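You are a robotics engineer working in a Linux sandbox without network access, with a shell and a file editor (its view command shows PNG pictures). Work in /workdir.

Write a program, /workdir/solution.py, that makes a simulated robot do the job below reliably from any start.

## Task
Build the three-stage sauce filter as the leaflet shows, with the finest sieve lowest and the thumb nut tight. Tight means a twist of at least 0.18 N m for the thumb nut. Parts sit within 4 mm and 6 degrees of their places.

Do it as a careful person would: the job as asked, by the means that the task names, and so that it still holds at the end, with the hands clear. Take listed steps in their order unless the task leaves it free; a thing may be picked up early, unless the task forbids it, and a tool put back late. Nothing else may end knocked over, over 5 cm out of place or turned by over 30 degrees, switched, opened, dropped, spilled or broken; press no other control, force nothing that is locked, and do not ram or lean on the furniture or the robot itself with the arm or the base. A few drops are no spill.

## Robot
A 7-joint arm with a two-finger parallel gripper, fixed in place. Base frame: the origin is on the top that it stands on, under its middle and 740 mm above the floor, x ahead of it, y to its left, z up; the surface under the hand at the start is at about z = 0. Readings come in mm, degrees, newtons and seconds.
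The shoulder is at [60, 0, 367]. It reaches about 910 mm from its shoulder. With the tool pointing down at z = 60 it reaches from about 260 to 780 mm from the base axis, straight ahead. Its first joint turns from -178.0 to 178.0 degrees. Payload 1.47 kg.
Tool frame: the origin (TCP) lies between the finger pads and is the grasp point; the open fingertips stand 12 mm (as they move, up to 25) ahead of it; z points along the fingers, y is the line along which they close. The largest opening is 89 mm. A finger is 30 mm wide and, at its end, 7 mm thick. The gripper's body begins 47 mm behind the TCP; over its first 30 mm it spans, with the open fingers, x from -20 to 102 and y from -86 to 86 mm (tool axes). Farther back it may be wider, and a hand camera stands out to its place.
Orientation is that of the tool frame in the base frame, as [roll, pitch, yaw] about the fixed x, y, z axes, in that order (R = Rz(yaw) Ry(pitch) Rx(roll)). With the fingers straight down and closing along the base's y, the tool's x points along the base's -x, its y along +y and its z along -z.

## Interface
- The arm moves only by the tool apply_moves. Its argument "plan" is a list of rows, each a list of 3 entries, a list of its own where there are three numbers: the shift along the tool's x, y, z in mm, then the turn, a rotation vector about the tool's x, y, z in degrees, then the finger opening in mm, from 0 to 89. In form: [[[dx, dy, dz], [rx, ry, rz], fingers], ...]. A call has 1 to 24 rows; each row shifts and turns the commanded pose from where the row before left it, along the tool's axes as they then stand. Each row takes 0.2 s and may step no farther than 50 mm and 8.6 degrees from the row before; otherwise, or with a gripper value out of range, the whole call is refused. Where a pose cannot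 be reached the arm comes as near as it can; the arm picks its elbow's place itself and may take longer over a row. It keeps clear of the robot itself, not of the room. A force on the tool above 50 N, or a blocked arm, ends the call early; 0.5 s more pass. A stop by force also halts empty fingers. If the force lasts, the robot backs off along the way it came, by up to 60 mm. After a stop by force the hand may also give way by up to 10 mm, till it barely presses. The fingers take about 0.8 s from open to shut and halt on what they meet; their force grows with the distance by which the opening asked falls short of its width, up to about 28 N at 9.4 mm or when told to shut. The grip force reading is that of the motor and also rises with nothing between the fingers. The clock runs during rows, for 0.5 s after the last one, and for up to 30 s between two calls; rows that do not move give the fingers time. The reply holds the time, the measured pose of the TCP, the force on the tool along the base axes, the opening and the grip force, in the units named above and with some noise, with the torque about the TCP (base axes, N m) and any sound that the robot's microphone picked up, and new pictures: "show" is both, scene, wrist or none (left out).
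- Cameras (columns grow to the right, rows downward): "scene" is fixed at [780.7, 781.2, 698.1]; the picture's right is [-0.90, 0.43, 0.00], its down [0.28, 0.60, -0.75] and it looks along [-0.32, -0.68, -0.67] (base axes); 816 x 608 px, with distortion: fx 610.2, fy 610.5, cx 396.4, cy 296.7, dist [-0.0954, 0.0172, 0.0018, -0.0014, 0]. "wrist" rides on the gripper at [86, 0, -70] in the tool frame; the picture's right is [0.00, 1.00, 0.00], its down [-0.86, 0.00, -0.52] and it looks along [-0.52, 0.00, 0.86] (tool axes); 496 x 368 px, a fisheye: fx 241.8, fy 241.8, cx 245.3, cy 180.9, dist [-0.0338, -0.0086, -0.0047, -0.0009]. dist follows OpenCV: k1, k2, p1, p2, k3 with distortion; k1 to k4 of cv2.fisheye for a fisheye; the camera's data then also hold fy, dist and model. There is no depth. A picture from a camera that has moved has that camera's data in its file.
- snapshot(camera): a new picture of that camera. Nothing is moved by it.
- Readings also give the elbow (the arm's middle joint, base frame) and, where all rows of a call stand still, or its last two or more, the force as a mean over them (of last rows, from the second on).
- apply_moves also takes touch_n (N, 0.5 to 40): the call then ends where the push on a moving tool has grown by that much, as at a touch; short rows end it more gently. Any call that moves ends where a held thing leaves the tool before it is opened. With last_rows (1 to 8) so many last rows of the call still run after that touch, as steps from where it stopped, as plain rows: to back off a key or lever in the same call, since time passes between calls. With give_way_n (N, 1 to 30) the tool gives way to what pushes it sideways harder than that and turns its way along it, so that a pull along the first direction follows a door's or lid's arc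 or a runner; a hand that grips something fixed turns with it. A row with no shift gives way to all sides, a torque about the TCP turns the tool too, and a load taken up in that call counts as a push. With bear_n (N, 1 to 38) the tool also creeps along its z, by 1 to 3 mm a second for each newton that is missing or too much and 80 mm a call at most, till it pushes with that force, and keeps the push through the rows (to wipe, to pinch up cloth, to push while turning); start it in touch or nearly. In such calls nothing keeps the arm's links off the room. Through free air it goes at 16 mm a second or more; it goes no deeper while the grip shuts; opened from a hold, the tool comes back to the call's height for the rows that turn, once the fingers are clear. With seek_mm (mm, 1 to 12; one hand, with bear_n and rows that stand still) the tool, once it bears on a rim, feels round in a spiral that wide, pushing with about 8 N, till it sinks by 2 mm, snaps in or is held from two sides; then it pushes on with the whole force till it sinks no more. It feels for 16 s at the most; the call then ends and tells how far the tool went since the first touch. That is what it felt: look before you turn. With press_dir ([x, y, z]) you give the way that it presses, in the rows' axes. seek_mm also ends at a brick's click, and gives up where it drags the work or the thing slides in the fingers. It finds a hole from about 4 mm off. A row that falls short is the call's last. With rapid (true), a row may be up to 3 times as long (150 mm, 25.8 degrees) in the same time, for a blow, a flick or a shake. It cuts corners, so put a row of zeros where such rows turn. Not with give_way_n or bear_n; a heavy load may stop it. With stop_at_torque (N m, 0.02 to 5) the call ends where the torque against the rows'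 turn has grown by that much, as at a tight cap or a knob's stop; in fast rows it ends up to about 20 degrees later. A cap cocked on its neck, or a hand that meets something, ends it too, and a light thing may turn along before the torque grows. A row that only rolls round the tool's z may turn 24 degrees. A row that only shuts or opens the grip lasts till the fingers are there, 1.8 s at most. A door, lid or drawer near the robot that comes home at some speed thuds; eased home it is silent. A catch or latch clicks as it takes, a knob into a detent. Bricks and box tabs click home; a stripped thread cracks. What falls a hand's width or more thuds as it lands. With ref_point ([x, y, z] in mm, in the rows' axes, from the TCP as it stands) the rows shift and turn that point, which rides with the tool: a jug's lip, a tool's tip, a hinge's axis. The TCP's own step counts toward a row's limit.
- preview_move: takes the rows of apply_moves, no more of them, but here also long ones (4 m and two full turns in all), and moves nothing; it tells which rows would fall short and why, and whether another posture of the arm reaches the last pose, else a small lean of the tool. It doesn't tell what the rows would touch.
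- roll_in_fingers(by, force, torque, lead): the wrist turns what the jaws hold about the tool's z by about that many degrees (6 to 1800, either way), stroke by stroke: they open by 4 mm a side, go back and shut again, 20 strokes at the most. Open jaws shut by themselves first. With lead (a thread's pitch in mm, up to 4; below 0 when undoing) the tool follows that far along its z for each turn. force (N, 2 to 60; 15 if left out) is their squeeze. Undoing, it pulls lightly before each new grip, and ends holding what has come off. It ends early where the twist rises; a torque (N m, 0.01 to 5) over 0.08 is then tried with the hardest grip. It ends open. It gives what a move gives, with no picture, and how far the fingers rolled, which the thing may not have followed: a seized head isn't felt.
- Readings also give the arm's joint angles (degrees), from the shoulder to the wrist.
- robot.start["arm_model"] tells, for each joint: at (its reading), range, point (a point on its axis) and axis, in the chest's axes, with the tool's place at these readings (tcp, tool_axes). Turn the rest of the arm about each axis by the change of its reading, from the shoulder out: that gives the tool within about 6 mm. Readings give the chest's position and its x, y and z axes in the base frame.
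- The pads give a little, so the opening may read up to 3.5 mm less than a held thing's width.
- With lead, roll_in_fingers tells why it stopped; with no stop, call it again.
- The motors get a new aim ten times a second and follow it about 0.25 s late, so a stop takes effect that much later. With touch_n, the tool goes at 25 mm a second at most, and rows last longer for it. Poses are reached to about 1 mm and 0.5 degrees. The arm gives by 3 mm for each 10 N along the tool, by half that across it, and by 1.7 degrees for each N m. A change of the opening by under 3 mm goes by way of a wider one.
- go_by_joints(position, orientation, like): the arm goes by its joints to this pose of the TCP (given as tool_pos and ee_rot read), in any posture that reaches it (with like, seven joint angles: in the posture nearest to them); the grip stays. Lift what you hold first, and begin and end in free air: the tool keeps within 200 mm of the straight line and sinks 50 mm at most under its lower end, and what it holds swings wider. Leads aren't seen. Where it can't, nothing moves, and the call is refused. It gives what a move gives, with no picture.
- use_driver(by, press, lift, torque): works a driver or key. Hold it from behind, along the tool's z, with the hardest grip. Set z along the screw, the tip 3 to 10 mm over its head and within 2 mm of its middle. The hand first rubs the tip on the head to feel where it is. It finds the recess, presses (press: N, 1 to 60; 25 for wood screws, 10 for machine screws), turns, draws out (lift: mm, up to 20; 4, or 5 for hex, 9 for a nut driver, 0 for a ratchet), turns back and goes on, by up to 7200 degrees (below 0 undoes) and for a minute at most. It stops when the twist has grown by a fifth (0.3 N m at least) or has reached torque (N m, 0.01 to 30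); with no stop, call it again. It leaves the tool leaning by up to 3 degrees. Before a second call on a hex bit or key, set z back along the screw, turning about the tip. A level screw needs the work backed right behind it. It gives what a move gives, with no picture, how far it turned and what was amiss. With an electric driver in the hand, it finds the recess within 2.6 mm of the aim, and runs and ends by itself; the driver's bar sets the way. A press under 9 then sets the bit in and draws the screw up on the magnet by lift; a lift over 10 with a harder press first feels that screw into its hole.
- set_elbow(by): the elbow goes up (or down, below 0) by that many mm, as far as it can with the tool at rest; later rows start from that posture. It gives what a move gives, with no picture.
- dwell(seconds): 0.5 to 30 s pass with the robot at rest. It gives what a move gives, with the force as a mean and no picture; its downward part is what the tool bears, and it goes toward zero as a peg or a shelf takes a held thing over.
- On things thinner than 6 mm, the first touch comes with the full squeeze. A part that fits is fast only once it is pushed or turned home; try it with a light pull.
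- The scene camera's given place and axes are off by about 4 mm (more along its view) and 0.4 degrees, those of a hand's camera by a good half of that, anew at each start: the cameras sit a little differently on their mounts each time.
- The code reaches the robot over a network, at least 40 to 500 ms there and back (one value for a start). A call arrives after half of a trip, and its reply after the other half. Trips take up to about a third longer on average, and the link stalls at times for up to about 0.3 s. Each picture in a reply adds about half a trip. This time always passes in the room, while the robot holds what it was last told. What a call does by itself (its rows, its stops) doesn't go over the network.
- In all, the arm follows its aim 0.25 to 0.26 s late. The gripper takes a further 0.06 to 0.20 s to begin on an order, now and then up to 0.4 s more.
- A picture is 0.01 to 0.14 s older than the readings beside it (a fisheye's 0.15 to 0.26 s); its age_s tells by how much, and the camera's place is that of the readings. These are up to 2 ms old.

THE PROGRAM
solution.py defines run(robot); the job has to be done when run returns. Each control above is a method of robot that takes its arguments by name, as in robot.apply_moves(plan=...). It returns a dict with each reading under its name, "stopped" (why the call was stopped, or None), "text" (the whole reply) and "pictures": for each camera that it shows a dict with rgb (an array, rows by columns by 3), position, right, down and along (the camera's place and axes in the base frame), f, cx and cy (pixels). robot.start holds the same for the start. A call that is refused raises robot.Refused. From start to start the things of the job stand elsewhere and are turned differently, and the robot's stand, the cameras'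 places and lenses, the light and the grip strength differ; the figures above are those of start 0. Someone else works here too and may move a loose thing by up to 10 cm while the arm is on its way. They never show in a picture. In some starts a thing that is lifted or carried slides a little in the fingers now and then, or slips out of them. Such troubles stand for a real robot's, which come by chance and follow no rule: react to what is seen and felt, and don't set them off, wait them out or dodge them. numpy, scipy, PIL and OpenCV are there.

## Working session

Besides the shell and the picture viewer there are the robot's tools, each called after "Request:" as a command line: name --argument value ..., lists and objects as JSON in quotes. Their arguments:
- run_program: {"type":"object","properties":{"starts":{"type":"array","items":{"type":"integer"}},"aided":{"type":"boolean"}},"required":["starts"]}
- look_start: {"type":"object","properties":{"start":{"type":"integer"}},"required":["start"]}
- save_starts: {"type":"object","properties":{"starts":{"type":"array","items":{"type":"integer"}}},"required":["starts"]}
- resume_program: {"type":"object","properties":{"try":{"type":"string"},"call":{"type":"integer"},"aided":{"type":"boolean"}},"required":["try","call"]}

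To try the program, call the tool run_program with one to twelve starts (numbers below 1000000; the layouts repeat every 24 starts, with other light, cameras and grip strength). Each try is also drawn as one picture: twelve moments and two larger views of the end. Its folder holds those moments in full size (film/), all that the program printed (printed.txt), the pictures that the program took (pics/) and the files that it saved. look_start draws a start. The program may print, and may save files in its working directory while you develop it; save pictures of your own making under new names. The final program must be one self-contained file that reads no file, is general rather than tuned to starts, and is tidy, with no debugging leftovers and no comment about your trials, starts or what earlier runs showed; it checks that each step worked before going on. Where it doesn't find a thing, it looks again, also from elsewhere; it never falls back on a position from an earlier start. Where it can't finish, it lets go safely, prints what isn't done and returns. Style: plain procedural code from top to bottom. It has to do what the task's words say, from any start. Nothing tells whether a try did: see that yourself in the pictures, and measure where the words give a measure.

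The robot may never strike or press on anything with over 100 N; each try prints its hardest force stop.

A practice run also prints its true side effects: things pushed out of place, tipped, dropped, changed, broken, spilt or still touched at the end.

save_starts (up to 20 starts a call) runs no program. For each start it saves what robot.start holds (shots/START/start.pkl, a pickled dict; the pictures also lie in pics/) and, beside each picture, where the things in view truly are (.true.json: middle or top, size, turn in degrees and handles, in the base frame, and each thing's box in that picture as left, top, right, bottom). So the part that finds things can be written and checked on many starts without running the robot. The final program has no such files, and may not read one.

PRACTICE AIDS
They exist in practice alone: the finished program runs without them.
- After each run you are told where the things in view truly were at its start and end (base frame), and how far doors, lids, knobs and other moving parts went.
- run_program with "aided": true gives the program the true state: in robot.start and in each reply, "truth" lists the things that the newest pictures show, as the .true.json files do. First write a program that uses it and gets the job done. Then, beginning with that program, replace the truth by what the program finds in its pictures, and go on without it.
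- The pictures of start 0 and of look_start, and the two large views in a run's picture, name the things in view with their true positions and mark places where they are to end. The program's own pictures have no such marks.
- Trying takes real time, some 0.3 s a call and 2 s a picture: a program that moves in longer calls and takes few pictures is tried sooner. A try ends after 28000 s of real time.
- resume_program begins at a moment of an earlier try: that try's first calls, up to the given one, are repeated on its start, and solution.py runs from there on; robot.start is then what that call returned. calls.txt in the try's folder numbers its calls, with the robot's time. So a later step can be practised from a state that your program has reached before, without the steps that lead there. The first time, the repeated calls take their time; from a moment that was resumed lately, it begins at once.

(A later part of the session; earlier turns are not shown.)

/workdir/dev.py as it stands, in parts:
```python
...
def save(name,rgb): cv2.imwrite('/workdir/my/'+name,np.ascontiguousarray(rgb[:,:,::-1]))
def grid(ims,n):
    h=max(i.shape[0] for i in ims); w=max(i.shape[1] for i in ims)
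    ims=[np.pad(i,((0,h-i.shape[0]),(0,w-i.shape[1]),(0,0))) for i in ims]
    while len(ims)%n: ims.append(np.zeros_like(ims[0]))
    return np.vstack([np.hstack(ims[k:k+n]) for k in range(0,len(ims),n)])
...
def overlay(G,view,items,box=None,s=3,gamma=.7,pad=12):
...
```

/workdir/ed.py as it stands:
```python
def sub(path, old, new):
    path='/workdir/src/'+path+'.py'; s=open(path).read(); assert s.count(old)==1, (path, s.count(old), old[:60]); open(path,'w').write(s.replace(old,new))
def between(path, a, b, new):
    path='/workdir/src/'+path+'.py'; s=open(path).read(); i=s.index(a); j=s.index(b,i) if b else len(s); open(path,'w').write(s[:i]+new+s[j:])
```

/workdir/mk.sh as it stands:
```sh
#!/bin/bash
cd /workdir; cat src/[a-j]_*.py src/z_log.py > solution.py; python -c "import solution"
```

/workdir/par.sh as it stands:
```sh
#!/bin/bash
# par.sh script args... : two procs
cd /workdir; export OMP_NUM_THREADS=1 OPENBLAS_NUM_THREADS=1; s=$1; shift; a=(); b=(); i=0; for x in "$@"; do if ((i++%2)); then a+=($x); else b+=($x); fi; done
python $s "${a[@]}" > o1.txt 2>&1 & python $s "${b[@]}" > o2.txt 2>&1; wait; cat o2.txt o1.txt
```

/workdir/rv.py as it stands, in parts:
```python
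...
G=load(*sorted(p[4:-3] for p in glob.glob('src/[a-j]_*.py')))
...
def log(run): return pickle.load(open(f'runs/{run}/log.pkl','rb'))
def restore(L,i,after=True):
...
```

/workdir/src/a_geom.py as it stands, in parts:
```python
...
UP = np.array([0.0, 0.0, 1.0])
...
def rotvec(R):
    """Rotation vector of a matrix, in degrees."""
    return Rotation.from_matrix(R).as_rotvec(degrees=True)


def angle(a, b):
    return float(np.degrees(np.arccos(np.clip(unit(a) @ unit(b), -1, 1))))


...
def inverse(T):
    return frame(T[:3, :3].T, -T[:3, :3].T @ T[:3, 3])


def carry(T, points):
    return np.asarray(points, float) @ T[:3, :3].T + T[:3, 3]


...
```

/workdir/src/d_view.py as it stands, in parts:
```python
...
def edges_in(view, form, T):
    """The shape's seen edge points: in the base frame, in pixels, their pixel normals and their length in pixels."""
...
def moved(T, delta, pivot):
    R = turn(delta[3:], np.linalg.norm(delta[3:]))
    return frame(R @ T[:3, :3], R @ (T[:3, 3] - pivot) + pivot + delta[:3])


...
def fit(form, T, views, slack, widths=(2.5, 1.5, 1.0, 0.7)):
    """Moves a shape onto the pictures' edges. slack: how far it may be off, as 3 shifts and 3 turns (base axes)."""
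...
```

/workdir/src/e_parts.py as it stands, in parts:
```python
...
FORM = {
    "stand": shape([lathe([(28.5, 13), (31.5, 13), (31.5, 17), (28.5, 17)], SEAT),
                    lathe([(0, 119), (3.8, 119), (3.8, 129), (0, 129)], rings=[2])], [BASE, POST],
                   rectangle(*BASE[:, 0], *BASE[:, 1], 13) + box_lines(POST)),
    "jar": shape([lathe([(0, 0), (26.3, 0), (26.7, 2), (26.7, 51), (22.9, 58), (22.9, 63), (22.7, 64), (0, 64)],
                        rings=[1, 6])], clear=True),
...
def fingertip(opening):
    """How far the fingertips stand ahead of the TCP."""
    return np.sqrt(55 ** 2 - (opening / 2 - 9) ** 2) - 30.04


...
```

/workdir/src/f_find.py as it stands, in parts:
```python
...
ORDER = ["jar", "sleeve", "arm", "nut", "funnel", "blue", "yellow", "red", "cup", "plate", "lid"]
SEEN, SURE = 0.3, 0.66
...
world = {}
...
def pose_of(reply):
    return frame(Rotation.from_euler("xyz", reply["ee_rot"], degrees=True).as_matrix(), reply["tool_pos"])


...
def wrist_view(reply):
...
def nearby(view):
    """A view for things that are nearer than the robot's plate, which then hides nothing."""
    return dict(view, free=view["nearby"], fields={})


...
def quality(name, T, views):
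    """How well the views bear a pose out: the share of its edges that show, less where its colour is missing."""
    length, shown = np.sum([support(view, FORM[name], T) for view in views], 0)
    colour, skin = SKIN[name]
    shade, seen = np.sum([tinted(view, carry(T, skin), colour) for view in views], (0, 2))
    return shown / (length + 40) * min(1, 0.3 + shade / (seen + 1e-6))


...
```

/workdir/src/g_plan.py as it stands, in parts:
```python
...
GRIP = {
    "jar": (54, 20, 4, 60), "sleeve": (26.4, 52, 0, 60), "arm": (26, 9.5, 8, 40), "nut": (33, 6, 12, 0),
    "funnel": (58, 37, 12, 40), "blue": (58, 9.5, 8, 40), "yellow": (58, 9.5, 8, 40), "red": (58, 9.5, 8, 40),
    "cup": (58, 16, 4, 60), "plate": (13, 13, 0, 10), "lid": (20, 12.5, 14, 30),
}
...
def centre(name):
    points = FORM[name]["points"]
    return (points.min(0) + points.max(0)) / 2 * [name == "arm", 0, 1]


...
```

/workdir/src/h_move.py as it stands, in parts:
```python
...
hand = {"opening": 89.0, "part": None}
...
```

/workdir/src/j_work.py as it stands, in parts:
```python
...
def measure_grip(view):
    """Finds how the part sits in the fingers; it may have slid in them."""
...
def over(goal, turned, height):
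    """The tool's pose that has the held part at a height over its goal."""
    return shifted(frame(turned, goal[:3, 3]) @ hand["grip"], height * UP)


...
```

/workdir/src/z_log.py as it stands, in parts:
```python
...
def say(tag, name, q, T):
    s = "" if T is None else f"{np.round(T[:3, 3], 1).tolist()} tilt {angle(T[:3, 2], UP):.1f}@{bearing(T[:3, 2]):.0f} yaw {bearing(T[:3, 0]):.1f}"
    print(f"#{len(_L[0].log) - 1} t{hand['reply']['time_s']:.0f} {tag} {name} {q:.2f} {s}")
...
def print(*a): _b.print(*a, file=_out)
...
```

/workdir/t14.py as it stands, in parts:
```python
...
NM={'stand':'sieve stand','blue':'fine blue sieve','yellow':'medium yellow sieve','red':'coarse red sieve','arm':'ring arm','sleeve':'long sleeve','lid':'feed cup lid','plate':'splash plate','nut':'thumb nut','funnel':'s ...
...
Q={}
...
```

```bash
cd /workdir; cat > t32.py <<'E'
# sequential measure_grip from the grip at shutting, against truth
from t14 import *
import re,collections
res=[]
for run in sys.argv[1:]:
    L=log(run); txt=open(f'runs/{run}/out.txt').read(); G['say']=note
    for m in re.finditer(r'#(\d+) t\d+ shut (\w+)',txt):
        i,n=int(m[1]),m[2]; restore(L,i)
        if not hand['part']: continue
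        p=FORM[n]['points']; c0=(p.max(0)+p.min(0)*[1,1,0])/2
        for j in range(i+1,len(L)):
            if L[j][3]['hand']['part']!=n: break
            r=L[j][2]
            if 'wrist' not in r.get('pictures',{}): continue
            t={t['name']:t for t in r.get('truth',[])}.get(NM[n])
            if t is None: continue
            hand['reply']=r; measure_grip(wrist_view(r)); T=world[n]; e=pose_of(r)[:3,:3].T@(t['centre']-carry(T,c0)); a=angle(T[:3,2],UP); tt=t['tilt']
            if abs(180-a-tt)<abs(a-tt): tt=180-tt
            res.append((n,np.linalg.norm(e),abs(a-tt),Q[n]))
            if np.linalg.norm(e)>2.6 or abs(a-tt)>2.5: print(run[4:],j,n,f'q{Q[n]:.2f}',e.round(1),f'{a:.0f}/{tt}')
for n in ORDER:
    a=np.array([r[1:] for r in res if r[0]==n]); print(n,len(a),a.mean(0).round(2),end=' | ')
print()
E
python - <<'E'
from ed import *
between('j_work','def measure_grip(','def over(','''def measure_grip(view):
    """Finds how the part sits in the fingers; it may have slid down in them or, after a knock, have tilted."""
    name, held = hand["part"], inverse(hand["grip"])
    views = [dict(nearby(view), T=inverse(view["tool"]) @ view["T"])]
    down = -view["tool"][2, :3] * [1, 0, 1]
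    sideways = 0.3 if name == "nut" else 1.5
    T = fit(FORM[name], held, views, [sideways, 0.5, 0.4, 0.2, 0.3, 0.3], (2.5, 1.5, 1.0, 0.7))
    poses = [(quality(name, T, views), 0.05, T)]
    for slid in (0, 3, 6, 9, 12, 15) if poses[0][0] < 0.72 else ():
        for tilt, play, bonus in [(0, 0.3, 0)] + [(a, 5, -0.1) for a in (-20, -7, 7, 20) if name != "nut"]:
            guess = moved(held, np.r_[slid * down, 0, tilt, 0], fingertip(GRIP[name][0]) * UP)
            T = fit(FORM[name], guess, views, [1.5 * sideways, 0.5, 2, 0.2, play, 0.3], (4, 2.5, 1.5, 1.0, 0.7))
            poses.append((quality(name, T, views), bonus, T))
    q, _, T = max(poses, key=lambda one: one[0] + one[1])
    say("grip", name, q, inverse(held) @ T)
    if q > SEEN:
        hand["grip"] = inverse(T)
    world[name] = view["tool"] @ inverse(hand["grip"])


''')
E
time ./par.sh t32.py 012_start{35,43} 013_start{26,28,29,31,32,33,46,47} 011_start{12,18}
```

```text
start35 94 nut q0.38 [ 0.5  0.1 -0.6] 0/3
start35 102 nut q0.42 [0.5 0.5 0.2] 1/4
start35 103 nut q0.31 [ 0.5  0.  -0.2] 1/4
start26 19 jar q0.51 [-2.   0.3  2.2] 0/0
start29 21 jar q0.48 [-1.2 -0.1  5.6] 4/5
start29 140 funnel q0.43 [-1.2 -0.2  3.9] 0/1
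start29 141 funnel q0.45 [-1.2  0.6  2.9] 0/1
start29 145 funnel q0.44 [-0.6  0.8  3. ] 1/2
start32 20 nut q0.46 [ 0.2 -0.2  0.6] 89/86
start32 85 nut q0.42 [-5.3  0.3  6.3] 0/5
start46 68 nut q0.50 [-2.1 -0.1  4.4] 0/2
jar 12 [1.67 0.27 0.49] | sleeve 13 [0.63 0.39 0.6 ] | arm 14 [0.91 0.34 0.57] | nut 32 [1.05 1.06 0.48] | funnel 14 [1.34 0.47 0.45] | blue 12 [1.01 0.42 0.51] | yellow 12 [0.91 0.43 0.46] | red 12 [1.58 0.36 0.47] | cup 12 [0.97 0.34 0.57] | plate 10 [0.82 0.32 0.46] | lid 10 [1.26 0.22 0.42] | 
start43 85 nut q0.29 [-2.2  0.9  0.9] 1/6
start43 86 nut q0.25 [-2.1  0.7  0.9] 1/6
start43 93 nut q0.31 [-3.1  0.   1.9] 1/6
start43 94 nut q0.25 [-3.   0.1  2.1] 1/6
start28 106 nut q0.45 [0.  0.1 0. ] 0/4
start47 18 jar q0.51 [ 0.9 -0.4  2. ] 0/4
start47 22 jar q0.48 [-0.1 -0.   1.4] 1/4
start47 23 jar q0.56 [-0.1 -0.6  1.8] 0/4
jar 16 [1.4  1.13 0.51] | sleeve 13 [0.62 0.15 0.54] | arm 12 [0.79 0.21 0.64] | nut 18 [1.18 1.68 0.38] | funnel 12 [0.58 0.41 0.5 ] | blue 12 [0.82 0.81 0.55] | yellow 12 [1.16 0.37 0.52] | red 12 [1.17 0.56 0.51] | cup 10 [0.71 0.44 0.58] | plate 9 [1.02 0.2  0.48] | lid 8 [1.57 0.38 0.47] | 
real	0m56.671s
user	1m47.956s
sys	0m1.488s
```

```bash
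cd /workdir; cat > t33.py <<'E'
# overlay after sequential measure_grip: t33.py RUN:call ...
from t14 import *
import re
ims=[]
for a in sys.argv[1:]:
    run,j0=a.split(':'); j0=int(j0); L=log(run); txt=open(f'runs/{run}/out.txt').read()
    i,n=[(int(m[1]),m[2]) for m in re.finditer(r'#(\d+) t\d+ shut (\w+)',txt) if int(m[1])<j0][-1]; restore(L,i); g0=hand['grip'].copy()
    G['say']=lambda tag,n,q,T: print(run,j,n,f'{q:.2f}',T[:3,3].round(1),rotvec(T[:3,:3]).round(1))
    for j in range(i+1,j0+1):
        r=L[j][2]
        if 'wrist' in r.get('pictures',{}): hand['reply']=r; v=nearby(wrist_view(r)); measure_grip(v)
    items=[(FORM[n],world[n]),(FORM[n],v['tool']@inverse(g0))]
    uv=np.vstack([edges_in(dict(v,free=v['free']*0+1),f,T)[1] for f,T in items]); c=(uv.min(0)+uv.max(0))/2; k=np.ptp(uv,axis=0).max()/2+14
    box=tuple(np.maximum(np.r_[c-k,c+k],0).astype(int))
    ims.append(np.vstack([overlay(G,v,it,box=box,s=270,gamma=.5) for it in ([],items[:1],items[1:])]))
save('rv.png',grid(ims,min(6,len(ims))))
E
python t33.py 013_start47:17 013_start29:21 013_start29:140 013_start32:85 013_start46:68 012_start43:85
```

```text
013_start47 17 jar 0.41 [-0.6 -0.5 -0.2] [-0.3  0.7 -0.1]
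013_start29 20 jar 0.37 [-0.2 -0.4  0.1] [-0.1 -0.1 -0. ]
013_start29 21 jar 0.48 [4.2 1.5 3.8] [-0.2  0.7 -0. ]
013_start29 140 funnel 0.43 [-1.4 -2.5 -1.2] [ 0.2 -0.2 -0. ]
013_start32 85 nut 0.42 [-2.2 -0.1 -2.4] [-0.1  0.   0. ]
013_start46 68 nut 0.50 [-0.1  0.1 -0.1] [ 0.   0.2 -0. ]
012_start43 77 nut 0.31 [0.2 0.5 0.7] [ 0.1  0.1 -0. ]
012_start43 78 nut 0.24 [-0.5 -0.1  0.1] [ 0.1  0.1 -0. ]
012_start43 85 nut 0.29 [-0.5  0.3  0.7] [ 0.  0. -0.]
```

View /workdir/my/rv.png

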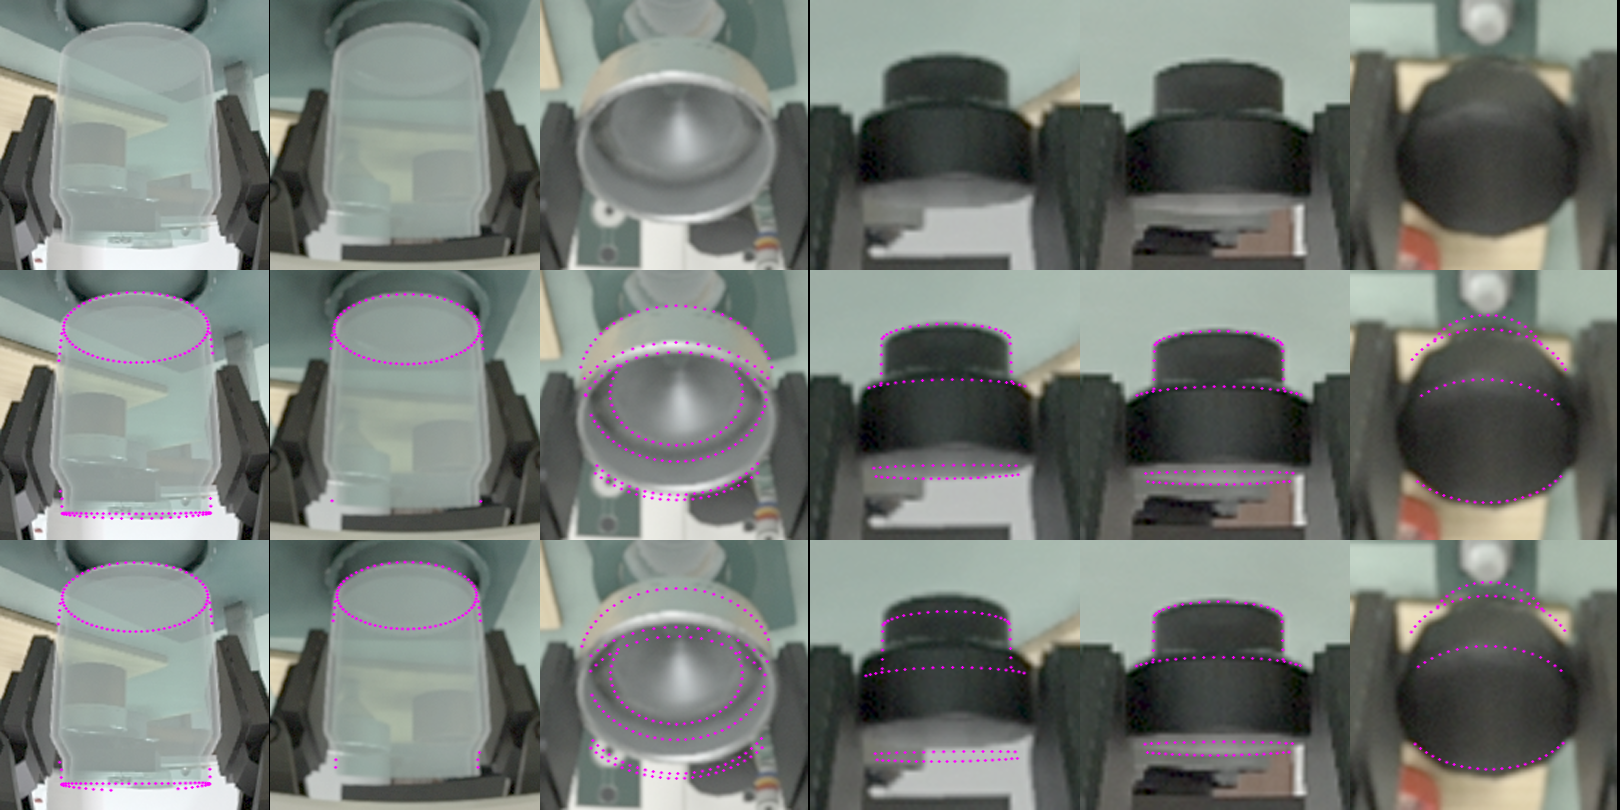

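```bash
cd /workdir; python - <<'E'
from ed import *
between('j_work','def measure_grip(','def over(','''def measure_grip(view):
    """Finds how the part sits in the fingers; it may have slid down in them or, after a knock, have tilted."""
    name, held = hand["part"], inverse(hand["grip"])
    views = [dict(nearby(view), T=inverse(view["tool"]) @ view["T"])]
    down = -view["tool"][2, :3] * [1, 0, 1]
    sideways = 0.3 if name == "nut" else 0.8
    guesses = [(0, 0, [sideways, 0.5, 0.3, 0.2, 0.2, 0.3], 0.05)]
    guesses += [(slid, 0, [sideways / 2, 0.5, 1, 0.2, 0.2, 0.3], 0) for slid in (3, 5.5, 8, 11, 14)]
    guesses += [(slid, tilt, [2, 0.5, 2, 0.2, 5, 0.3], -0.18) for slid in (0, 6) for tilt in (-20, -7, 7, 20)]
    best = (0, 0, held)
    for slid, tilt, slack, bonus in guesses:
        if best[0] < 0.8 + bonus:
            guess = moved(held, np.r_[slid * down, 0, tilt, 0], fingertip(GRIP[name][0]) * UP)
            T = fit(FORM[name], guess, views, slack, (4, 2.5, 1.5, 1.0, 0.7))
            q = quality(name, T, views)
            best = max(best, (q + bonus, q, T), key=lambda one: one[0])
    say("grip", name, best[1], inverse(held) @ best[2])
    if best[1] > SEEN:
        hand["grip"] = inverse(best[2])
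    world[name] = view["tool"] @ inverse(hand["grip"])


''')
E
time ./par.sh t32.py 012_start{35,43} 013_start{26,28,29,31,32,33,46,47} 011_start{12,18}
```

```text
start35 94 nut q0.39 [ 0.5  0.1 -0.6] 0/3
start35 102 nut q0.41 [0.5 0.5 0.2] 1/4
start35 103 nut q0.31 [ 0.5 -0.  -0.3] 1/4
start26 19 jar q0.51 [-1.9  0.3  2.1] 0/0
start29 140 funnel q0.41 [-1.3 -0.2  4.1] 0/1
start29 141 funnel q0.44 [-1.6  0.7  3.3] 0/1
start29 145 funnel q0.43 [-1.   0.7  3.6] 1/2
start29 146 funnel q0.42 [-0.8  0.9  2.7] 0/1
start32 20 nut q0.45 [ 0.1 -0.2  0.7] 89/86
start32 85 nut q0.41 [-4.1  0.4  4.8] 0/5
start46 68 nut q0.50 [-2.1 -0.1  4.4] 0/2
jar 12 [1.16 0.21 0.48] | sleeve 13 [0.62 0.38 0.6 ] | arm 14 [0.96 0.33 0.56] | nut 32 [0.99 0.98 0.48] | funnel 14 [1.48 0.48 0.44] | blue 12 [1.07 0.38 0.51] | yellow 12 [0.88 0.38 0.46] | red 12 [1.53 0.3  0.46] | cup 12 [0.87 0.23 0.57] | plate 10 [0.79 0.32 0.46] | lid 10 [1.25 0.21 0.42] | 
start43 20 nut q0.39 [ 0.3 -0.  -0.2] 0/3
start43 85 nut q0.27 [-2.4  0.4  0.2] 1/6
start43 86 nut q0.18 [-2.3  0.2  0.2] 1/6
start43 93 nut q0.56 [-0.6 -0.1  1.3] 34/6
start43 94 nut q0.38 [-0.6  0.   1.5] 35/6
start28 106 nut q0.43 [-0.   0.1  0.1] 0/4
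start47 18 jar q0.43 [ 1.  -0.3  1.5] 1/4
start47 23 jar q0.49 [ 0.4 -0.5  1.3] 1/4
jar 16 [1.28 0.99 0.5 ] | sleeve 13 [0.63 0.15 0.54] | arm 12 [0.79 0.2  0.63] | nut 18 [0.91 4.28 0.39] | funnel 12 [0.58 0.39 0.49] | blue 12 [0.86 0.71 0.54] | yellow 12 [1.15 0.34 0.51] | red 12 [1.19 0.52 0.51] | cup 10 [0.74 0.45 0.57] | plate 9 [1.01 0.19 0.48] | lid 8 [1.56 0.37 0.47] | 
real	0m30.802s
user	0m54.174s
sys	0m2.873s
```

```bash
cd /workdir; python - <<'E'
from ed import *
sub('j_work','''    guesses += [(slid, tilt, [2, 0.5, 2, 0.2, 5, 0.3], -0.18) for slid in (0, 6) for tilt in (-20, -7, 7, 20)]
''','''    if name != "nut":
        guesses += [(slid, tilt, [2, 0.5, 2, 0.2, 5, 0.3], -0.14) for slid in (0, 6) for tilt in (-20, -7, 7, 20)]
''')
sub('j_work','''            q = quality(name, T, views)
            best = max(best, (q + bonus, q, T), key=lambda one: one[0])''','''            q = quality(name, T, views)
            aside = np.linalg.norm(np.cross(carry(T, centre(name)) - carry(held, centre(name)), down))
            best = max(best, (q + bonus - 0.025 * min(aside, 3), q, T), key=lambda one: one[0])''')
E
time ./par.sh t32.py 012_start{35,43} 013_start{26,28,29,31,32,33,46,47} 011_start{12,18}; ./mk.sh
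```

```text
start35 94 nut q0.39 [ 0.5  0.1 -0.6] 0/3
start35 102 nut q0.41 [0.5 0.5 0.2] 1/4
start35 103 nut q0.31 [ 0.5 -0.  -0.3] 1/4
start26 19 jar q0.51 [-1.9  0.3  2.1] 0/0
start32 20 nut q0.44 [-0.7 -0.2  1.6] 89/86
start32 85 nut q0.41 [-4.1  0.4  4.8] 0/5
start46 68 nut q0.50 [-2.1 -0.1  4.4] 0/2
jar 12 [1.16 0.21 0.48] | sleeve 13 [0.62 0.38 0.6 ] | arm 14 [0.9  0.32 0.56] | nut 32 [1.14 0.95 0.47] | funnel 14 [0.7  0.46 0.45] | blue 12 [1.07 0.38 0.51] | yellow 12 [0.88 0.38 0.46] | red 12 [1.53 0.3  0.46] | cup 12 [0.87 0.23 0.57] | plate 10 [0.79 0.32 0.46] | lid 10 [1.25 0.21 0.42] | 
start43 20 nut q0.39 [ 0.3 -0.  -0.2] 0/3
start43 85 nut q0.27 [-2.4  0.4  0.2] 1/6
start43 86 nut q0.23 [-2.3  0.2  0.2] 1/6
start43 93 nut q0.31 [-3.6 -0.3  2.4] 1/6
start43 94 nut q0.24 [-3.5 -0.2  2.6] 1/6
start28 106 nut q0.43 [-0.   0.1  0.1] 0/4
start47 18 jar q0.43 [ 1.  -0.3  1.5] 1/4
start47 23 jar q0.49 [ 0.4 -0.5  1.3] 1/4
jar 16 [1.28 0.99 0.5 ] | sleeve 13 [0.63 0.15 0.54] | arm 12 [0.79 0.19 0.64] | nut 18 [1.23 1.63 0.38] | funnel 12 [0.58 0.39 0.49] | blue 12 [0.86 0.71 0.54] | yellow 12 [1.15 0.34 0.51] | red 12 [1.19 0.52 0.51] | cup 10 [0.74 0.45 0.57] | plate 9 [1.01 0.19 0.48] | lid 8 [1.56 0.37 0.47] | 
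real	0m29.398s
user	0m53.855s
sys	0m1.807s
```

Request:
run_program --starts '[48,49,51,54,58,60,61,62,63,64,68,69]' --aided true

```text
start 48: the program ran to its end; ended at 569 s after 186 calls; force stops 0; side effects: none; picture: runs/014_start48/film.png
truly, at the start (base frame, mm): sieve stand middle [501.0, 168.0, 65.0], turned -134.0 degrees; catch jar middle [685.0, 431.0, 42.0], turned -136.0 degrees; long sleeve middle [484.0, 361.0, 41.0], turned -40.0 degrees; ring arm middle [717.0, 325.0, 23.0], turned 134.0 degrees; steel funnel middle [556.0, 306.0, 38.0], turned -136.0 degrees; fine blue sieve middle [272.0, 2.0, 23.0], turned -44.0 degrees; medium yellow sieve middle [375.0, 67.0, 23.0], turned 87.0 degrees; coarse red sieve middle [255.0, 144.0, 13.0], turned -54.0 degrees; feed cup middle [336.0, -162.0, 22.0], turned -62.0 degrees; splash plate middle [262.0, -108.0, 26.0], turned -107.0 degrees; feed cup lid middle [474.0, 12.0, 20.0], turned 65.0 degrees; thumb nut middle [588.0, 230.0, 22.0], turned -20.0 degrees; funnel board middle [655.0, 326.0, 23.0], turned -136.0 degrees
truly, at the end (base frame, mm): sieve stand middle [503.0, 163.0, 65.0], turned -139.0 degrees; catch jar middle [483.0, 186.0, 45.0], turned -126.0 degrees; long sleeve middle [538.0, 124.0, 54.0], turned -59.0 degrees; ring arm middle [504.0, 163.0, 108.0], turned -139.0 degrees; steel funnel middle [485.0, 187.0, 95.0], turned -141.0 degrees; fine blue sieve middle [485.0, 187.0, 126.0], turned -19.0 degrees; medium yellow sieve middle [486.0, 187.0, 144.0], turned 83.0 degrees; coarse red sieve middle [487.0, 187.0, 162.0], turned -59.0 degrees; feed cup middle [487.0, 187.0, 189.0], turned -22.0 degrees; feed cup lid middle [487.0, 186.0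, 217.0], turned 112.0 degrees; thumb nut middle [538.0, 124.0, 132.0], turned -68.0 degrees; filter leaflet middle [708.0, -20.0, 133.0], turned -133.0 degrees; funnel board middle [655.0, 326.0, 23.0], turned -136.0 degrees; sieve board middle [311.0, -7.0, 5.0], turned -135.0 degrees
cpu 78.9 fitted 11 The filter is built and the thumb nut is tight.

start 49: the program ran to its end; ended at 581 s after 183 calls; force stops 0; side effects: none; picture: runs/014_start49/film.png
truly, at the start (base frame, mm): sieve stand middle [513.0, 182.0, 65.0], turned -136.0 degrees; catch jar middle [803.0, 289.0, 32.0], turned 82.0 degrees; long sleeve middle [650.0, 410.0, 51.0], turned -135.0 degrees; ring arm middle [747.0, 369.0, 23.0], turned 135.0 degrees; steel funnel middle [595.0, 280.0, 36.0], turned 178.0 degrees; fine blue sieve middle [298.0, 69.0, 23.0], turned -44.0 degrees; medium yellow sieve middle [378.0, 134.0, 23.0], turned -136.0 degrees; coarse red sieve middle [357.0, -141.0, 13.0], turned 14.0 degrees; feed cup middle [296.0, -81.0, 32.0], turned 37.0 degrees; splash plate middle [397.0, -42.0, 26.0], turned 23.0 degrees; feed cup lid middle [472.0, 29.0, 24.0], turned 89.0 degrees; thumb nut middle [696.0, 256.0, 22.0], turned -89.0 degrees; sieve board middle [349.0, 30.0, 5.0], turned -136.0 degrees
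truly, at the end (base frame, mm): sieve stand middle [513.0, 179.0, 65.0], turned -139.0 degrees; catch jar middle [492.0, 202.0, 45.0], turned 108.0 degrees; long sleeve middle [548.0, 139.0, 54.0], turned -151.0 degrees; ring arm middle [514.0, 178.0, 108.0], turned -139.0 degrees; steel funnel middle [494.0, 203.0, 95.0], turned 173.0 degrees; fine blue sieve middle [494.0, 203.0, 126.0], turned -33.0 degrees; medium yellow sieve middle [493.0, 203.0, 144.0], turned -125.0 degrees; coarse red sieve middle [494.0, 203.0, 162.0], turned 85.0 degrees; feed cup middle [494.0, 204.0, 189.0], turned 64.0 degrees; feed cup lid middle [494.0, 204.0, 217.0], turned 114.0 degrees; thumb nut middle [548.0, 140.0, 132.0], turned -149.0 degrees; filter leaflet middle [718.0, -17.0, 133.0], turned -131.0 degrees; sieve board middle [349.0, 30.0, 5.0], turned -136.0 degrees; funnel board middle [686.0, 368.0, 23.0], turned -135.0 degrees
cpu 77.1 fitted 11 The filter is built and the thumb nut is tight.

start 51: the program ran to its end; ended at 591 s after 190 calls; force stops 0; side effects: none; picture: runs/014_start51/film.png
truly, at the start (base frame, mm): sieve stand middle [450.0, 133.0, 65.0], turned -132.0 degrees; catch jar middle [637.0, 400.0, 42.0], turned -137.0 degrees; long sleeve middle [624.0, 208.0, 51.0], turned 153.0 degrees; ring arm middle [719.0, 242.0, 21.0], turned 37.0 degrees; steel funnel middle [506.0, 278.0, 38.0], turned -137.0 degrees; fine blue sieve middle [219.0, -18.0, 23.0], turned 60.0 degrees; medium yellow sieve middle [327.0, 37.0, 23.0], turned -45.0 degrees; coarse red sieve middle [211.0, 108.0, 13.0], turned 105.0 degrees; feed cup middle [306.0, -201.0, 22.0], turned 52.0 degrees; splash plate middle [304.0, -71.0, 26.0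], turned -135.0 degrees; feed cup lid middle [411.0, -33.0, 24.0], turned 29.0 degrees; thumb nut middle [536.0, 192.0, 22.0], turned -19.0 degrees; funnel board middle [605.0, 295.0, 23.0], turned -137.0 degrees; sieve board middle [276.0, -42.0, 5.0], turned -135.0 degrees
truly, at the end (base frame, mm): sieve stand middle [452.0, 130.0, 65.0], turned -134.0 degrees; catch jar middle [430.0, 151.0, 45.0], turned -151.0 degrees; long sleeve middle [490.0, 94.0, 54.0], turned 139.0 degrees; ring arm middle [453.0, 129.0, 108.0], turned -135.0 degrees; steel funnel middle [431.0, 152.0, 95.0], turned 164.0 degrees; fine blue sieve middle [431.0, 152.0, 126.0], turned 75.0 degrees; medium yellow sieve middle [432.0, 152.0, 144.0], turned -44.0 degrees; coarse red sieve middle [432.0, 151.0, 162.0], turned 90.0 degrees; feed cup middle [431.0, 152.0, 189.0], turned 98.0 degrees; feed cup lid middle [431.0, 152.0, 217.0], turned 45.0 degrees; thumb nut middle [490.0, 93.0, 132.0], turned 24.0 degrees; filter leaflet middle [629.0, -78.0, 133.0], turned -127.0 degrees; funnel board middle [605.0, 295.0, 23.0], turned -137.0 degrees; sieve board middle [276.0, -42.0, 5.0], turned -135.0 degrees
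cpu 82.6 fitted 11 The filter is built and the thumb nut is tight.

start 54: the program ran to its end; ended at 591 s after 204 calls; force stops 0; side effects: none; picture: runs/014_start54/film.png
truly, at the start (base frame, mm): sieve stand middle [536.0, 202.0, 65.0], turned -140.0 degrees; catch jar middle [714.0, 474.0, 42.0], turned -135.0 degrees; long sleeve middle [704.0, 222.0, 41.0], turned 116.0 degrees; ring arm middle [747.0, 369.0, 23.0], turned 135.0 degrees; steel funnel middle [587.0, 347.0, 38.0], turned -135.0 degrees; fine blue sieve middle [240.0, -31.0, 23.0], turned -123.0 degrees; medium yellow sieve middle [307.0, 94.0, 23.0], turned 130.0 degrees; coarse red sieve middle [389.0, -141.0, 13.0], turned -9.0 degrees; feed cup middle [319.0, -83.0, 32.0], turned -123.0 degrees; splash plate middle [422.0, -19.0, 26.0], turned 29.0 degrees; feed cup lid middle [421.0, 72.0, 24.0], turned -123.0 degrees; thumb nut middle [506.0, 59.0, 15.0], turned 4.0 degrees; filter leaflet middle [682.0, -16.0, 133.0], turned -140.0 degrees; sieve board middle [337.0, 16.0, 5.0], turned -123.0 degrees
truly, at the end (base frame, mm): sieve stand middle [536.0, 202.0, 65.0], turned -140.0 degrees; catch jar middle [515.0, 225.0, 45.0], turned -140.0 degrees; long sleeve middle [570.0, 161.0, 54.0], turned 127.0 degrees; ring arm middle [537.0, 201.0, 108.0], turned -140.0 degrees; steel funnel middle [517.0, 226.0, 95.0], turned -108.0 degrees; fine blue sieve middle [517.0, 226.0, 126.0], turned -113.0 degrees; medium yellow sieve middle [516.0, 225.0, 144.0], turned 141.0 degrees; coarse red sieve middle [517.0, 225.0, 162.0], turned 33.0 degrees; feed cup middle [517.0, 225.0, 189.0], turned -68.0 degrees; feed cup lid middle [517.0, 225.0, 217.0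], turned -113.0 degrees; thumb nut middle [570.0, 161.0, 132.0], turned -55.0 degrees; filter leaflet middle [683.0, -16.0, 133.0], turned -140.0 degrees; funnel board middle [686.0, 368.0, 23.0], turned -135.0 degrees; sieve board middle [337.0, 16.0, 5.0], turned -123.0 degrees
cpu 90.4 fitted 11 The filter is built and the thumb nut is tight.

start 58: the program ran to its end; ended at 956 s after 340 calls; force stops 0; side effects: none; picture: runs/014_start58/film.png
truly, at the start (base frame, mm): sieve stand middle [483.0, -147.0, 65.0], turned -45.0 degrees; catch jar middle [199.0, 70.0, 42.0], turned -47.0 degrees; long sleeve middle [428.0, -107.0, 24.0], turned 41.0 degrees; ring arm middle [300.0, 149.0, 23.0], turned 40.0 degrees; steel funnel middle [378.0, 63.0, 36.0], turned -42.0 degrees; fine blue sieve middle [670.0, -430.0, 23.0], turned -45.0 degrees; medium yellow sieve middle [539.0, -299.0, 23.0], turned -45.0 degrees; coarse red sieve middle [604.0, -364.0, 23.0], turned -45.0 degrees; feed cup middle [785.0, -310.0, 28.0], turned 1.0 degrees; splash plate middle [698.0, -261.0, 26.0], turned 83.0 degrees; feed cup lid middle [628.0, -168.0, 21.0], turned 20.0 degrees; thumb nut middle [466.0, -27.0, 15.0], turned -135.0 degrees
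truly, at the end (base frame, mm): sieve stand middle [483.0, -147.0, 65.0], turned -45.0 degrees; catch jar middle [462.0, -168.0, 45.0], turned -123.0 degrees; long sleeve middle [521.0, -109.0, 54.0], turned -27.0 degrees; ring arm middle [483.0, -146.0, 107.0], turned -45.0 degrees; steel funnel middle [378.0, 63.0, 36.0], turned -42.0 degrees; fine blue sieve middle [670.0, -430.0, 23.0], turned -45.0 degrees; medium yellow sieve middle [539.0, -299.0, 23.0], turned -45.0 degrees; coarse red sieve middle [604.0, -364.0, 23.0], turned -45.0 degrees; feed cup middle [785.0, -310.0, 28.0], turned 1.0 degrees; splash plate middle [698.0, -261.0, 26.0], turned 83.0 degrees; feed cup lid middle [628.0, -168.0, 21.0], turned 20.0 degrees; thumb nut middle [378.0, -310.0, 12.0], turned 105.0 degrees; sieve board middle [643.0, -325.0, 5.0], turned -45.0 degrees
cpu 107.9 fitted 3 The nut slipped out of the fingers.|Not done: the nut could not be fitted. Still to fit: nut, funnel, blue, yellow, red, cup, plate, lid.

start 60: the program ran to its end; ended at 613 s after 184 calls; force stops 0; side effects: none; picture: runs/014_start60/film.png
truly, at the start (base frame, mm): sieve stand middle [510.0, 142.0, 65.0], turned -119.0 degrees; catch jar middle [679.0, 439.0, 42.0], turned -135.0 degrees; long sleeve middle [615.0, 375.0, 51.0], turned -135.0 degrees; ring arm middle [712.0, 333.0, 23.0], turned 135.0 degrees; steel funnel middle [551.0, 311.0, 38.0], turned -135.0 degrees; fine blue sieve middle [205.0, -37.0, 23.0], turned -141.0 degrees; medium yellow sieve middle [349.0, 81.0, 23.0], turned -141.0 degrees; coarse red sieve middle [286.0, 0.0, 23.0], turned -42.0 degrees; feed cup middle [273.0, -154.0, 32.0], turned 122.0 degrees; splash plate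 middle [318.0, -81.0, 26.0], turned 71.0 degrees; feed cup lid middle [420.0, -28.0, 24.0], turned -136.0 degrees; thumb nut middle [701.0, 223.0, 12.0], turned 37.0 degrees; sieve board middle [312.0, -20.0, 5.0], turned -141.0 degrees; filter leaflet middle [666.0, -36.0, 133.0], turned -132.0 degrees
truly, at the end (base frame, mm): sieve stand middle [507.0, 130.0, 65.0], turned -124.0 degrees; catch jar middle [482.0, 147.0, 45.0], turned -140.0 degrees; long sleeve middle [551.0, 100.0, 54.0], turned -172.0 degrees; ring arm middle [508.0, 129.0, 108.0], turned -125.0 degrees; steel funnel middle [483.0, 147.0, 95.0], turned -138.0 degrees; fine blue sieve middle [484.0, 147.0, 126.0], turned -99.0 degrees; medium yellow sieve middle [484.0, 148.0, 144.0], turned -115.0 degrees; coarse red sieve middle [485.0, 148.0, 162.0], turned -17.0 degrees; feed cup middle [485.0, 149.0, 189.0], turned 162.0 degrees; feed cup lid middle [485.0, 149.0, 217.0], turned -125.0 degrees; thumb nut middle [550.0, 100.0, 132.0], turned -84.0 degrees; filter leaflet middle [666.0, -36.0, 133.0], turned -132.0 degrees; funnel board middle [650.0, 332.0, 23.0], turned -135.0 degrees; sieve board middle [312.0, -20.0, 5.0], turned -141.0 degrees
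cpu 78.1 fitted 11 The filter is built and the thumb nut is tight.

start 61: the program ran to its end; ended at 136 s after 50 calls; force stops 2, the hardest at 50 N; side effects: none; picture: runs/014_start61/film.png
truly, at the start (base frame, mm): sieve stand middle [499.0, -132.0, 65.0], turned 137.0 degrees; catch jar middle [201.0, 56.0, 42.0], turned -42.0 degrees; long sleeve middle [409.0, -131.0, 24.0], turned -132.0 degrees; ring arm middle [271.0, 191.0, 23.0], turned -166.0 degrees; steel funnel middle [336.0, -64.0, 38.0], turned -42.0 degrees; fine blue sieve middle [706.0, -257.0, 23.0], turned -40.0 degrees; medium yellow sieve middle [539.0, -298.0, 23.0], turned -45.0 degrees; coarse red sieve middle [720.0, -361.0, 23.0], turned -36.0 degrees; feed cup middle [808.0, -294.0, 22.0], turned 167.0 degrees; splash plate middle [493.0, -374.0, 16.0], turned 49.0 degrees; feed cup lid middle [624.0, -187.0, 24.0], turned 66.0 degrees; thumb nut middle [423.0, 46.0, 22.0], turned 65.0 degrees
truly, at the end (base frame, mm): sieve stand middle [499.0, -132.0, 65.0], turned 137.0 degrees; catch jar middle [201.0, 56.0, 42.0], turned -42.0 degrees; long sleeve middle [409.0, -131.0, 24.0], turned -132.0 degrees; ring arm middle [271.0, 191.0, 23.0], turned -166.0 degrees; steel funnel middle [336.0, -64.0, 38.0], turned -42.0 degrees; fine blue sieve middle [706.0, -257.0, 23.0], turned -40.0 degrees; medium yellow sieve middle [539.0, -298.0, 23.0], turned -45.0 degrees; coarse red sieve middle [720.0, -361.0, 23.0], turned -36.0 degrees; feed cup middle [808.0, -294.0, 22.0], turned 167.0 degrees; splash plate middle [493.0, -374.0, 16.0], turned 49.0 degrees; feed cup lid middle [624.0, -187.0, 24.0], turned 66.0 degrees; thumb nut middle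 [423.0, 46.0, 22.0], turned 65.0 degrees; funnel board middle [308.0, 34.0, 23.0], turned -42.0 degrees; filter leaflet middle [697.0, 31.0, 133.0], turned -40.0 degrees; sieve board middle [643.0, -325.0, 5.0], turned -45.0 degrees
cpu 68.8 fitted 0 Not done: the sleeve could not be taken. Still to fit: jar, sleeve, arm, nut, funnel, blue, yellow, red, cup, plate, lid.

start 62: the program ran to its end; ended at 642 s after 198 calls; force stops 0; side effects: none; picture: runs/014_start62/film.png
truly, at the start (base frame, mm): sieve stand middle [502.0, 131.0, 65.0], turned -124.0 degrees; catch jar middle [716.0, 237.0, 38.0], turned 5.0 degrees; long sleeve middle [615.0, 375.0, 51.0], turned -135.0 degrees; ring arm middle [799.0, 299.0, 20.0], turned 59.0 degrees; steel funnel middle [551.0, 311.0, 38.0], turned -135.0 degrees; fine blue sieve middle [252.0, -86.0, 23.0], turned -29.0 degrees; medium yellow sieve middle [457.0, -12.0, 19.0], turned -152.0 degrees; coarse red sieve middle [272.0, 32.0, 23.0], turned -135.0 degrees; feed cup middle [364.0, -134.0, 22.0], turned -150.0 degrees; splash plate middle [371.0, 50.0, 26.0], turned 62.0 degrees; feed cup lid middle [246.0, 129.0, 14.0], turned 18.0 degrees; thumb nut middle [607.0, 199.0, 22.0], turned -37.0 degrees; sieve board middle [311.0, -7.0, 5.0], turned -135.0 degrees; filter leaflet middle [706.0, -4.0, 133.0], turned -133.0 degrees
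truly, at the end (base frame, mm): sieve stand middle [504.0, 118.0, 65.0], turned -130.0 degrees; catch jar middle [480.0, 138.0, 45.0], turned 26.0 degrees; long sleeve middle [544.0, 84.0, 54.0], turned 170.0 degrees; ring arm middle [505.0, 118.0, 108.0], turned -131.0 degrees; steel funnel middle [482.0, 137.0, 95.0], turned -161.0 degrees; fine blue sieve middle [482.0, 138.0, 126.0], turned 7.0 degrees; medium yellow sieve middle [482.0, 138.0, 144.0], turned -122.0 degrees; coarse red sieve middle [482.0, 139.0, 162.0], turned -115.0 degrees; feed cup middle [481.0, 139.0, 189.0], turned -100.0 degrees; feed cup lid middle [481.0, 139.0, 217.0], turned 8.0 degrees; thumb nut middle [544.0, 84.0, 132.0], turned -78.0 degrees; filter leaflet middle [706.0, -4.0, 133.0], turned -133.0 degrees; sieve board middle [311.0, -7.0, 5.0], turned -135.0 degrees; funnel board middle [650.0, 333.0, 23.0], turned -135.0 degrees
cpu 94.3 fitted 11 The filter is built and the thumb nut is tight.

start 63: the program ran to its end; ended at 558 s after 195 calls; force stops 0; side effects: none; picture: runs/014_start63/film.png
truly, at the start (base frame, mm): sieve stand middle [501.0, 171.0, 65.0], turned -135.0 degrees; catch jar middle [679.0, 439.0, 42.0], turned -135.0 degrees; long sleeve middle [698.0, 206.0, 41.0], turned -175.0 degrees; ring arm middle [712.0, 333.0, 23.0], turned 135.0 degrees; steel funnel middle [551.0, 311.0, 38.0], turned -135.0 degrees; fine blue sieve middle [206.0, -34.0, 23.0], turned -135.0 degrees; medium yellow sieve middle [338.0, 98.0, 23.0], turned -135.0 degrees; coarse red sieve middle [267.0, 42.0, 23.0], turned -148.0 degrees; feed cup middle [337.0, -145.0, 27.0], turned -113.0 degrees; splash plate middle [369.0, -37.0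, 26.0], turned -170.0 degrees; feed cup lid middle [466.0, 3.0, 21.0], turned -36.0 degrees; thumb nut middle [757.0, 256.0, 12.0], turned 147.0 degrees; filter leaflet middle [657.0, -30.0, 133.0], turned -137.0 degrees; sieve board middle [311.0, -7.0, 5.0], turned -135.0 degrees
truly, at the end (base frame, mm): sieve stand middle [502.0, 164.0, 65.0], turned -140.0 degrees; catch jar middle [482.0, 188.0, 45.0], turned -125.0 degrees; long sleeve middle [536.0, 124.0, 54.0], turned -164.0 degrees; ring arm middle [503.0, 164.0, 108.0], turned -140.0 degrees; steel funnel middle [483.0, 189.0, 95.0], turned -140.0 degrees; fine blue sieve middle [483.0, 189.0, 126.0], turned -95.0 degrees; medium yellow sieve middle [483.0, 188.0, 144.0], turned -154.0 degrees; coarse red sieve middle [484.0, 188.0, 162.0], turned -137.0 degrees; feed cup middle [484.0, 189.0, 189.0], turned -50.0 degrees; feed cup lid middle [483.0, 189.0, 217.0], turned -40.0 degrees; thumb nut middle [536.0, 124.0, 132.0], turned -95.0 degrees; filter leaflet middle [657.0, -30.0, 133.0], turned -137.0 degrees; funnel board middle [650.0, 333.0, 23.0], turned -135.0 degrees; sieve board middle [311.0, -7.0, 5.0], turned -135.0 degrees
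cpu 85.5 fitted 11 The filter is built and the thumb nut is tight.

start 64: the program ran to its end; ended at 574 s after 185 calls; force stops 0; side effects: none; picture: runs/014_start64/film.png
truly, at the start (base frame, mm): sieve stand middle [404.0, 70.0, 65.0], turned -136.0 degrees; catch jar middle [602.0, 368.0, 42.0], turned -134.0 degrees; long sleeve middle [481.0, 89.0, 24.0], turned 134.0 degrees; ring arm middle [724.0, 257.0, 20.0], turned 165.0 degrees; steel funnel middle [476.0, 239.0, 38.0], turned -134.0 degrees; fine blue sieve middle [316.0, -203.0, 13.0], turned -137.0 degrees; medium yellow sieve middle [267.0, 27.0, 23.0], turned -135.0 degrees; coarse red sieve middle [191.0, -41.0, 23.0], turned -107.0 degrees; feed cup middle [201.0, -201.0, 32.0], turned 133.0 degrees; splash plate middle [260.0, -144.0, 26.0], turned 155.0 degrees; feed cup lid middle [347.0, -66.0, 24.0], turned -59.0 degrees; thumb nut middle [566.0, 90.0, 12.0], turned 147.0 degrees; funnel board middle [575.0, 262.0, 23.0], turned -134.0 degrees
truly, at the end (base frame, mm): sieve stand middle [403.0, 68.0, 65.0], turned -138.0 degrees; catch jar middle [382.0, 92.0, 45.0], turned 178.0 degrees; long sleeve middle [439.0, 29.0, 54.0], turned -78.0 degrees; ring arm middle [404.0, 68.0, 108.0], turned -138.0 degrees; steel funnel middle [384.0, 91.0, 95.0], turned -152.0 degrees; fine blue sieve middle [383.0, 90.0, 126.0], turned -79.0 degrees; medium yellow sieve middle [383.0, 90.0, 144.0], turned -124.0 degrees; coarse red sieve middle [382.0, 90.0, 162.0], turned -80.0 degrees; feed cup middle [383.0, 90.0, 189.0], turned 175.0 degrees; feed cup lid middle [383.0, 90.0, 217.0], turned -32.0 degrees; thumb nut middle [438.0, 29.0, 132.0], turned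 11.0 degrees; filter leaflet middle [597.0, -97.0, 133.0], turned -134.0 degrees; sieve board middle [240.0, -78.0, 5.0], turned -135.0 degrees; funnel board middle [575.0, 262.0, 23.0], turned -134.0 degrees
cpu 77.2 fitted 11 The filter is built and the thumb nut is tight.

start 68: the program ran to its end; ended at 610 s after 207 calls; force stops 0; side effects: none; picture: runs/014_start68/film.png
truly, at the start (base frame, mm): sieve stand middle [478.0, 221.0, 65.0], turned -139.0 degrees; catch jar middle [679.0, 509.0, 42.0], turned -135.0 degrees; long sleeve middle [615.0, 446.0, 51.0], turned -135.0 degrees; ring arm middle [788.0, 362.0, 18.0], turned 143.0 degrees; steel funnel middle [605.0, 282.0, 36.0], turned -167.0 degrees; fine blue sieve middle [192.0, 15.0, 23.0], turned -135.0 degrees; medium yellow sieve middle [324.0, 146.0, 23.0], turned -135.0 degrees; coarse red sieve middle [228.0, 117.0, 21.0], turned -73.0 degrees; feed cup middle [259.0, -53.0, 32.0], turned -135.0 degrees; splash plate middle [302.0, -133.0, 16.0], turned 83.0 degrees; feed cup lid middle [334.0, 11.0, 24.0], turned 117.0 degrees; thumb nut middle [501.0, 80.0, 12.0], turned 45.0 degrees; sieve board middle [297.0, 41.0, 5.0], turned -135.0 degrees
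truly, at the end (base frame, mm): sieve stand middle [477.0, 213.0, 65.0], turned -146.0 degrees; catch jar middle [459.0, 238.0, 45.0], turned 109.0 degrees; long sleeve middle [507.0, 170.0, 54.0], turned -104.0 degrees; ring arm middle [477.0, 212.0, 108.0], turned -146.0 degrees; steel funnel middle [459.0, 238.0, 95.0], turned 180.0 degrees; fine blue sieve middle [459.0, 238.0, 126.0], turned -96.0 degrees; medium yellow sieve middle [459.0, 237.0, 144.0], turned -131.0 degrees; coarse red sieve middle [459.0, 237.0, 162.0], turned -69.0 degrees; feed cup middle [458.0, 238.0, 189.0], turned -101.0 degrees; feed cup lid middle [458.0, 238.0, 217.0], turned 137.0 degrees; thumb nut middle [506.0, 169.0, 132.0], turned 173.0 degrees; filter leaflet middle [693.0, 34.0, 133.0], turned -137.0 degrees; funnel board middle [650.0, 403.0, 23.0], turned -135.0 degrees; sieve board middle [297.0, 41.0, 5.0], turned -135.0 degrees
cpu 106.7 fitted 11 The funnel slipped out of the fingers.|The filter is built and the thumb nut is tight.

start 69: the program ran to its end; ended at 692 s after 210 calls; force stops 0; side effects: none; picture: runs/014_start69/film.png
truly, at the start (base frame, mm): sieve stand middle [424.0, 65.0, 65.0], turned -137.0 degrees; catch jar middle [722.0, 223.0, 32.0], turned -143.0 degrees; long sleeve middle [522.0, 170.0, 51.0], turned 57.0 degrees; ring arm middle [649.0, 265.0, 23.0], turned 135.0 degrees; steel funnel middle [488.0, 243.0, 38.0], turned -135.0 degrees; fine blue sieve middle [200.0, 81.0, 13.0], turned 60.0 degrees; medium yellow sieve middle [249.0, -242.0, 14.0], turned 179.0 degrees; coarse red sieve middle [202.0, -39.0, 23.0], turned -135.0 degrees; feed cup middle [203.0, -172.0, 32.0], turned -135.0 degrees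; splash plate middle [256.0, -96.0, 26.0], turned -65.0 degrees; feed cup lid middle [306.0, 11.0, 24.0], turned -90.0 degrees; thumb nut middle [578.0, 92.0, 15.0], turned 108.0 degrees; funnel board middle [587.0, 264.0, 23.0], turned -135.0 degrees
truly, at the end (base frame, mm): sieve stand middle [425.0, 65.0, 65.0], turned -138.0 degrees; catch jar middle [404.0, 86.0, 45.0], turned 166.0 degrees; long sleeve middle [461.0, 26.0, 54.0], turned 39.0 degrees; ring arm middle [425.0, 64.0, 108.0], turned -138.0 degrees; steel funnel middle [404.0, 87.0, 95.0], turned 148.0 degrees; fine blue sieve middle [405.0, 88.0, 126.0], turned 88.0 degrees; medium yellow sieve middle [404.0, 87.0, 144.0], turned -138.0 degrees; coarse red sieve middle [405.0, 87.0, 162.0], turned -108.0 degrees; feed cup middle [405.0, 86.0, 189.0], turned 1.0 degrees; feed cup lid middle [406.0, 86.0, 217.0], turned -76.0 degrees; thumb nut middle [460.0, 26.0, 132.0], turned 4.0 degrees; filter leaflet middle [593.0, -112.0, 133.0], turned -140.0 degrees; sieve board middle [240.0, -78.0, 5.0], turned -135.0 degrees; funnel board middle [587.0, 264.0, 23.0], turned -135.0 degrees
cpu 87.5 fitted 11 The jar slipped out of the fingers.|The filter is built and the thumb nut is tight.
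```

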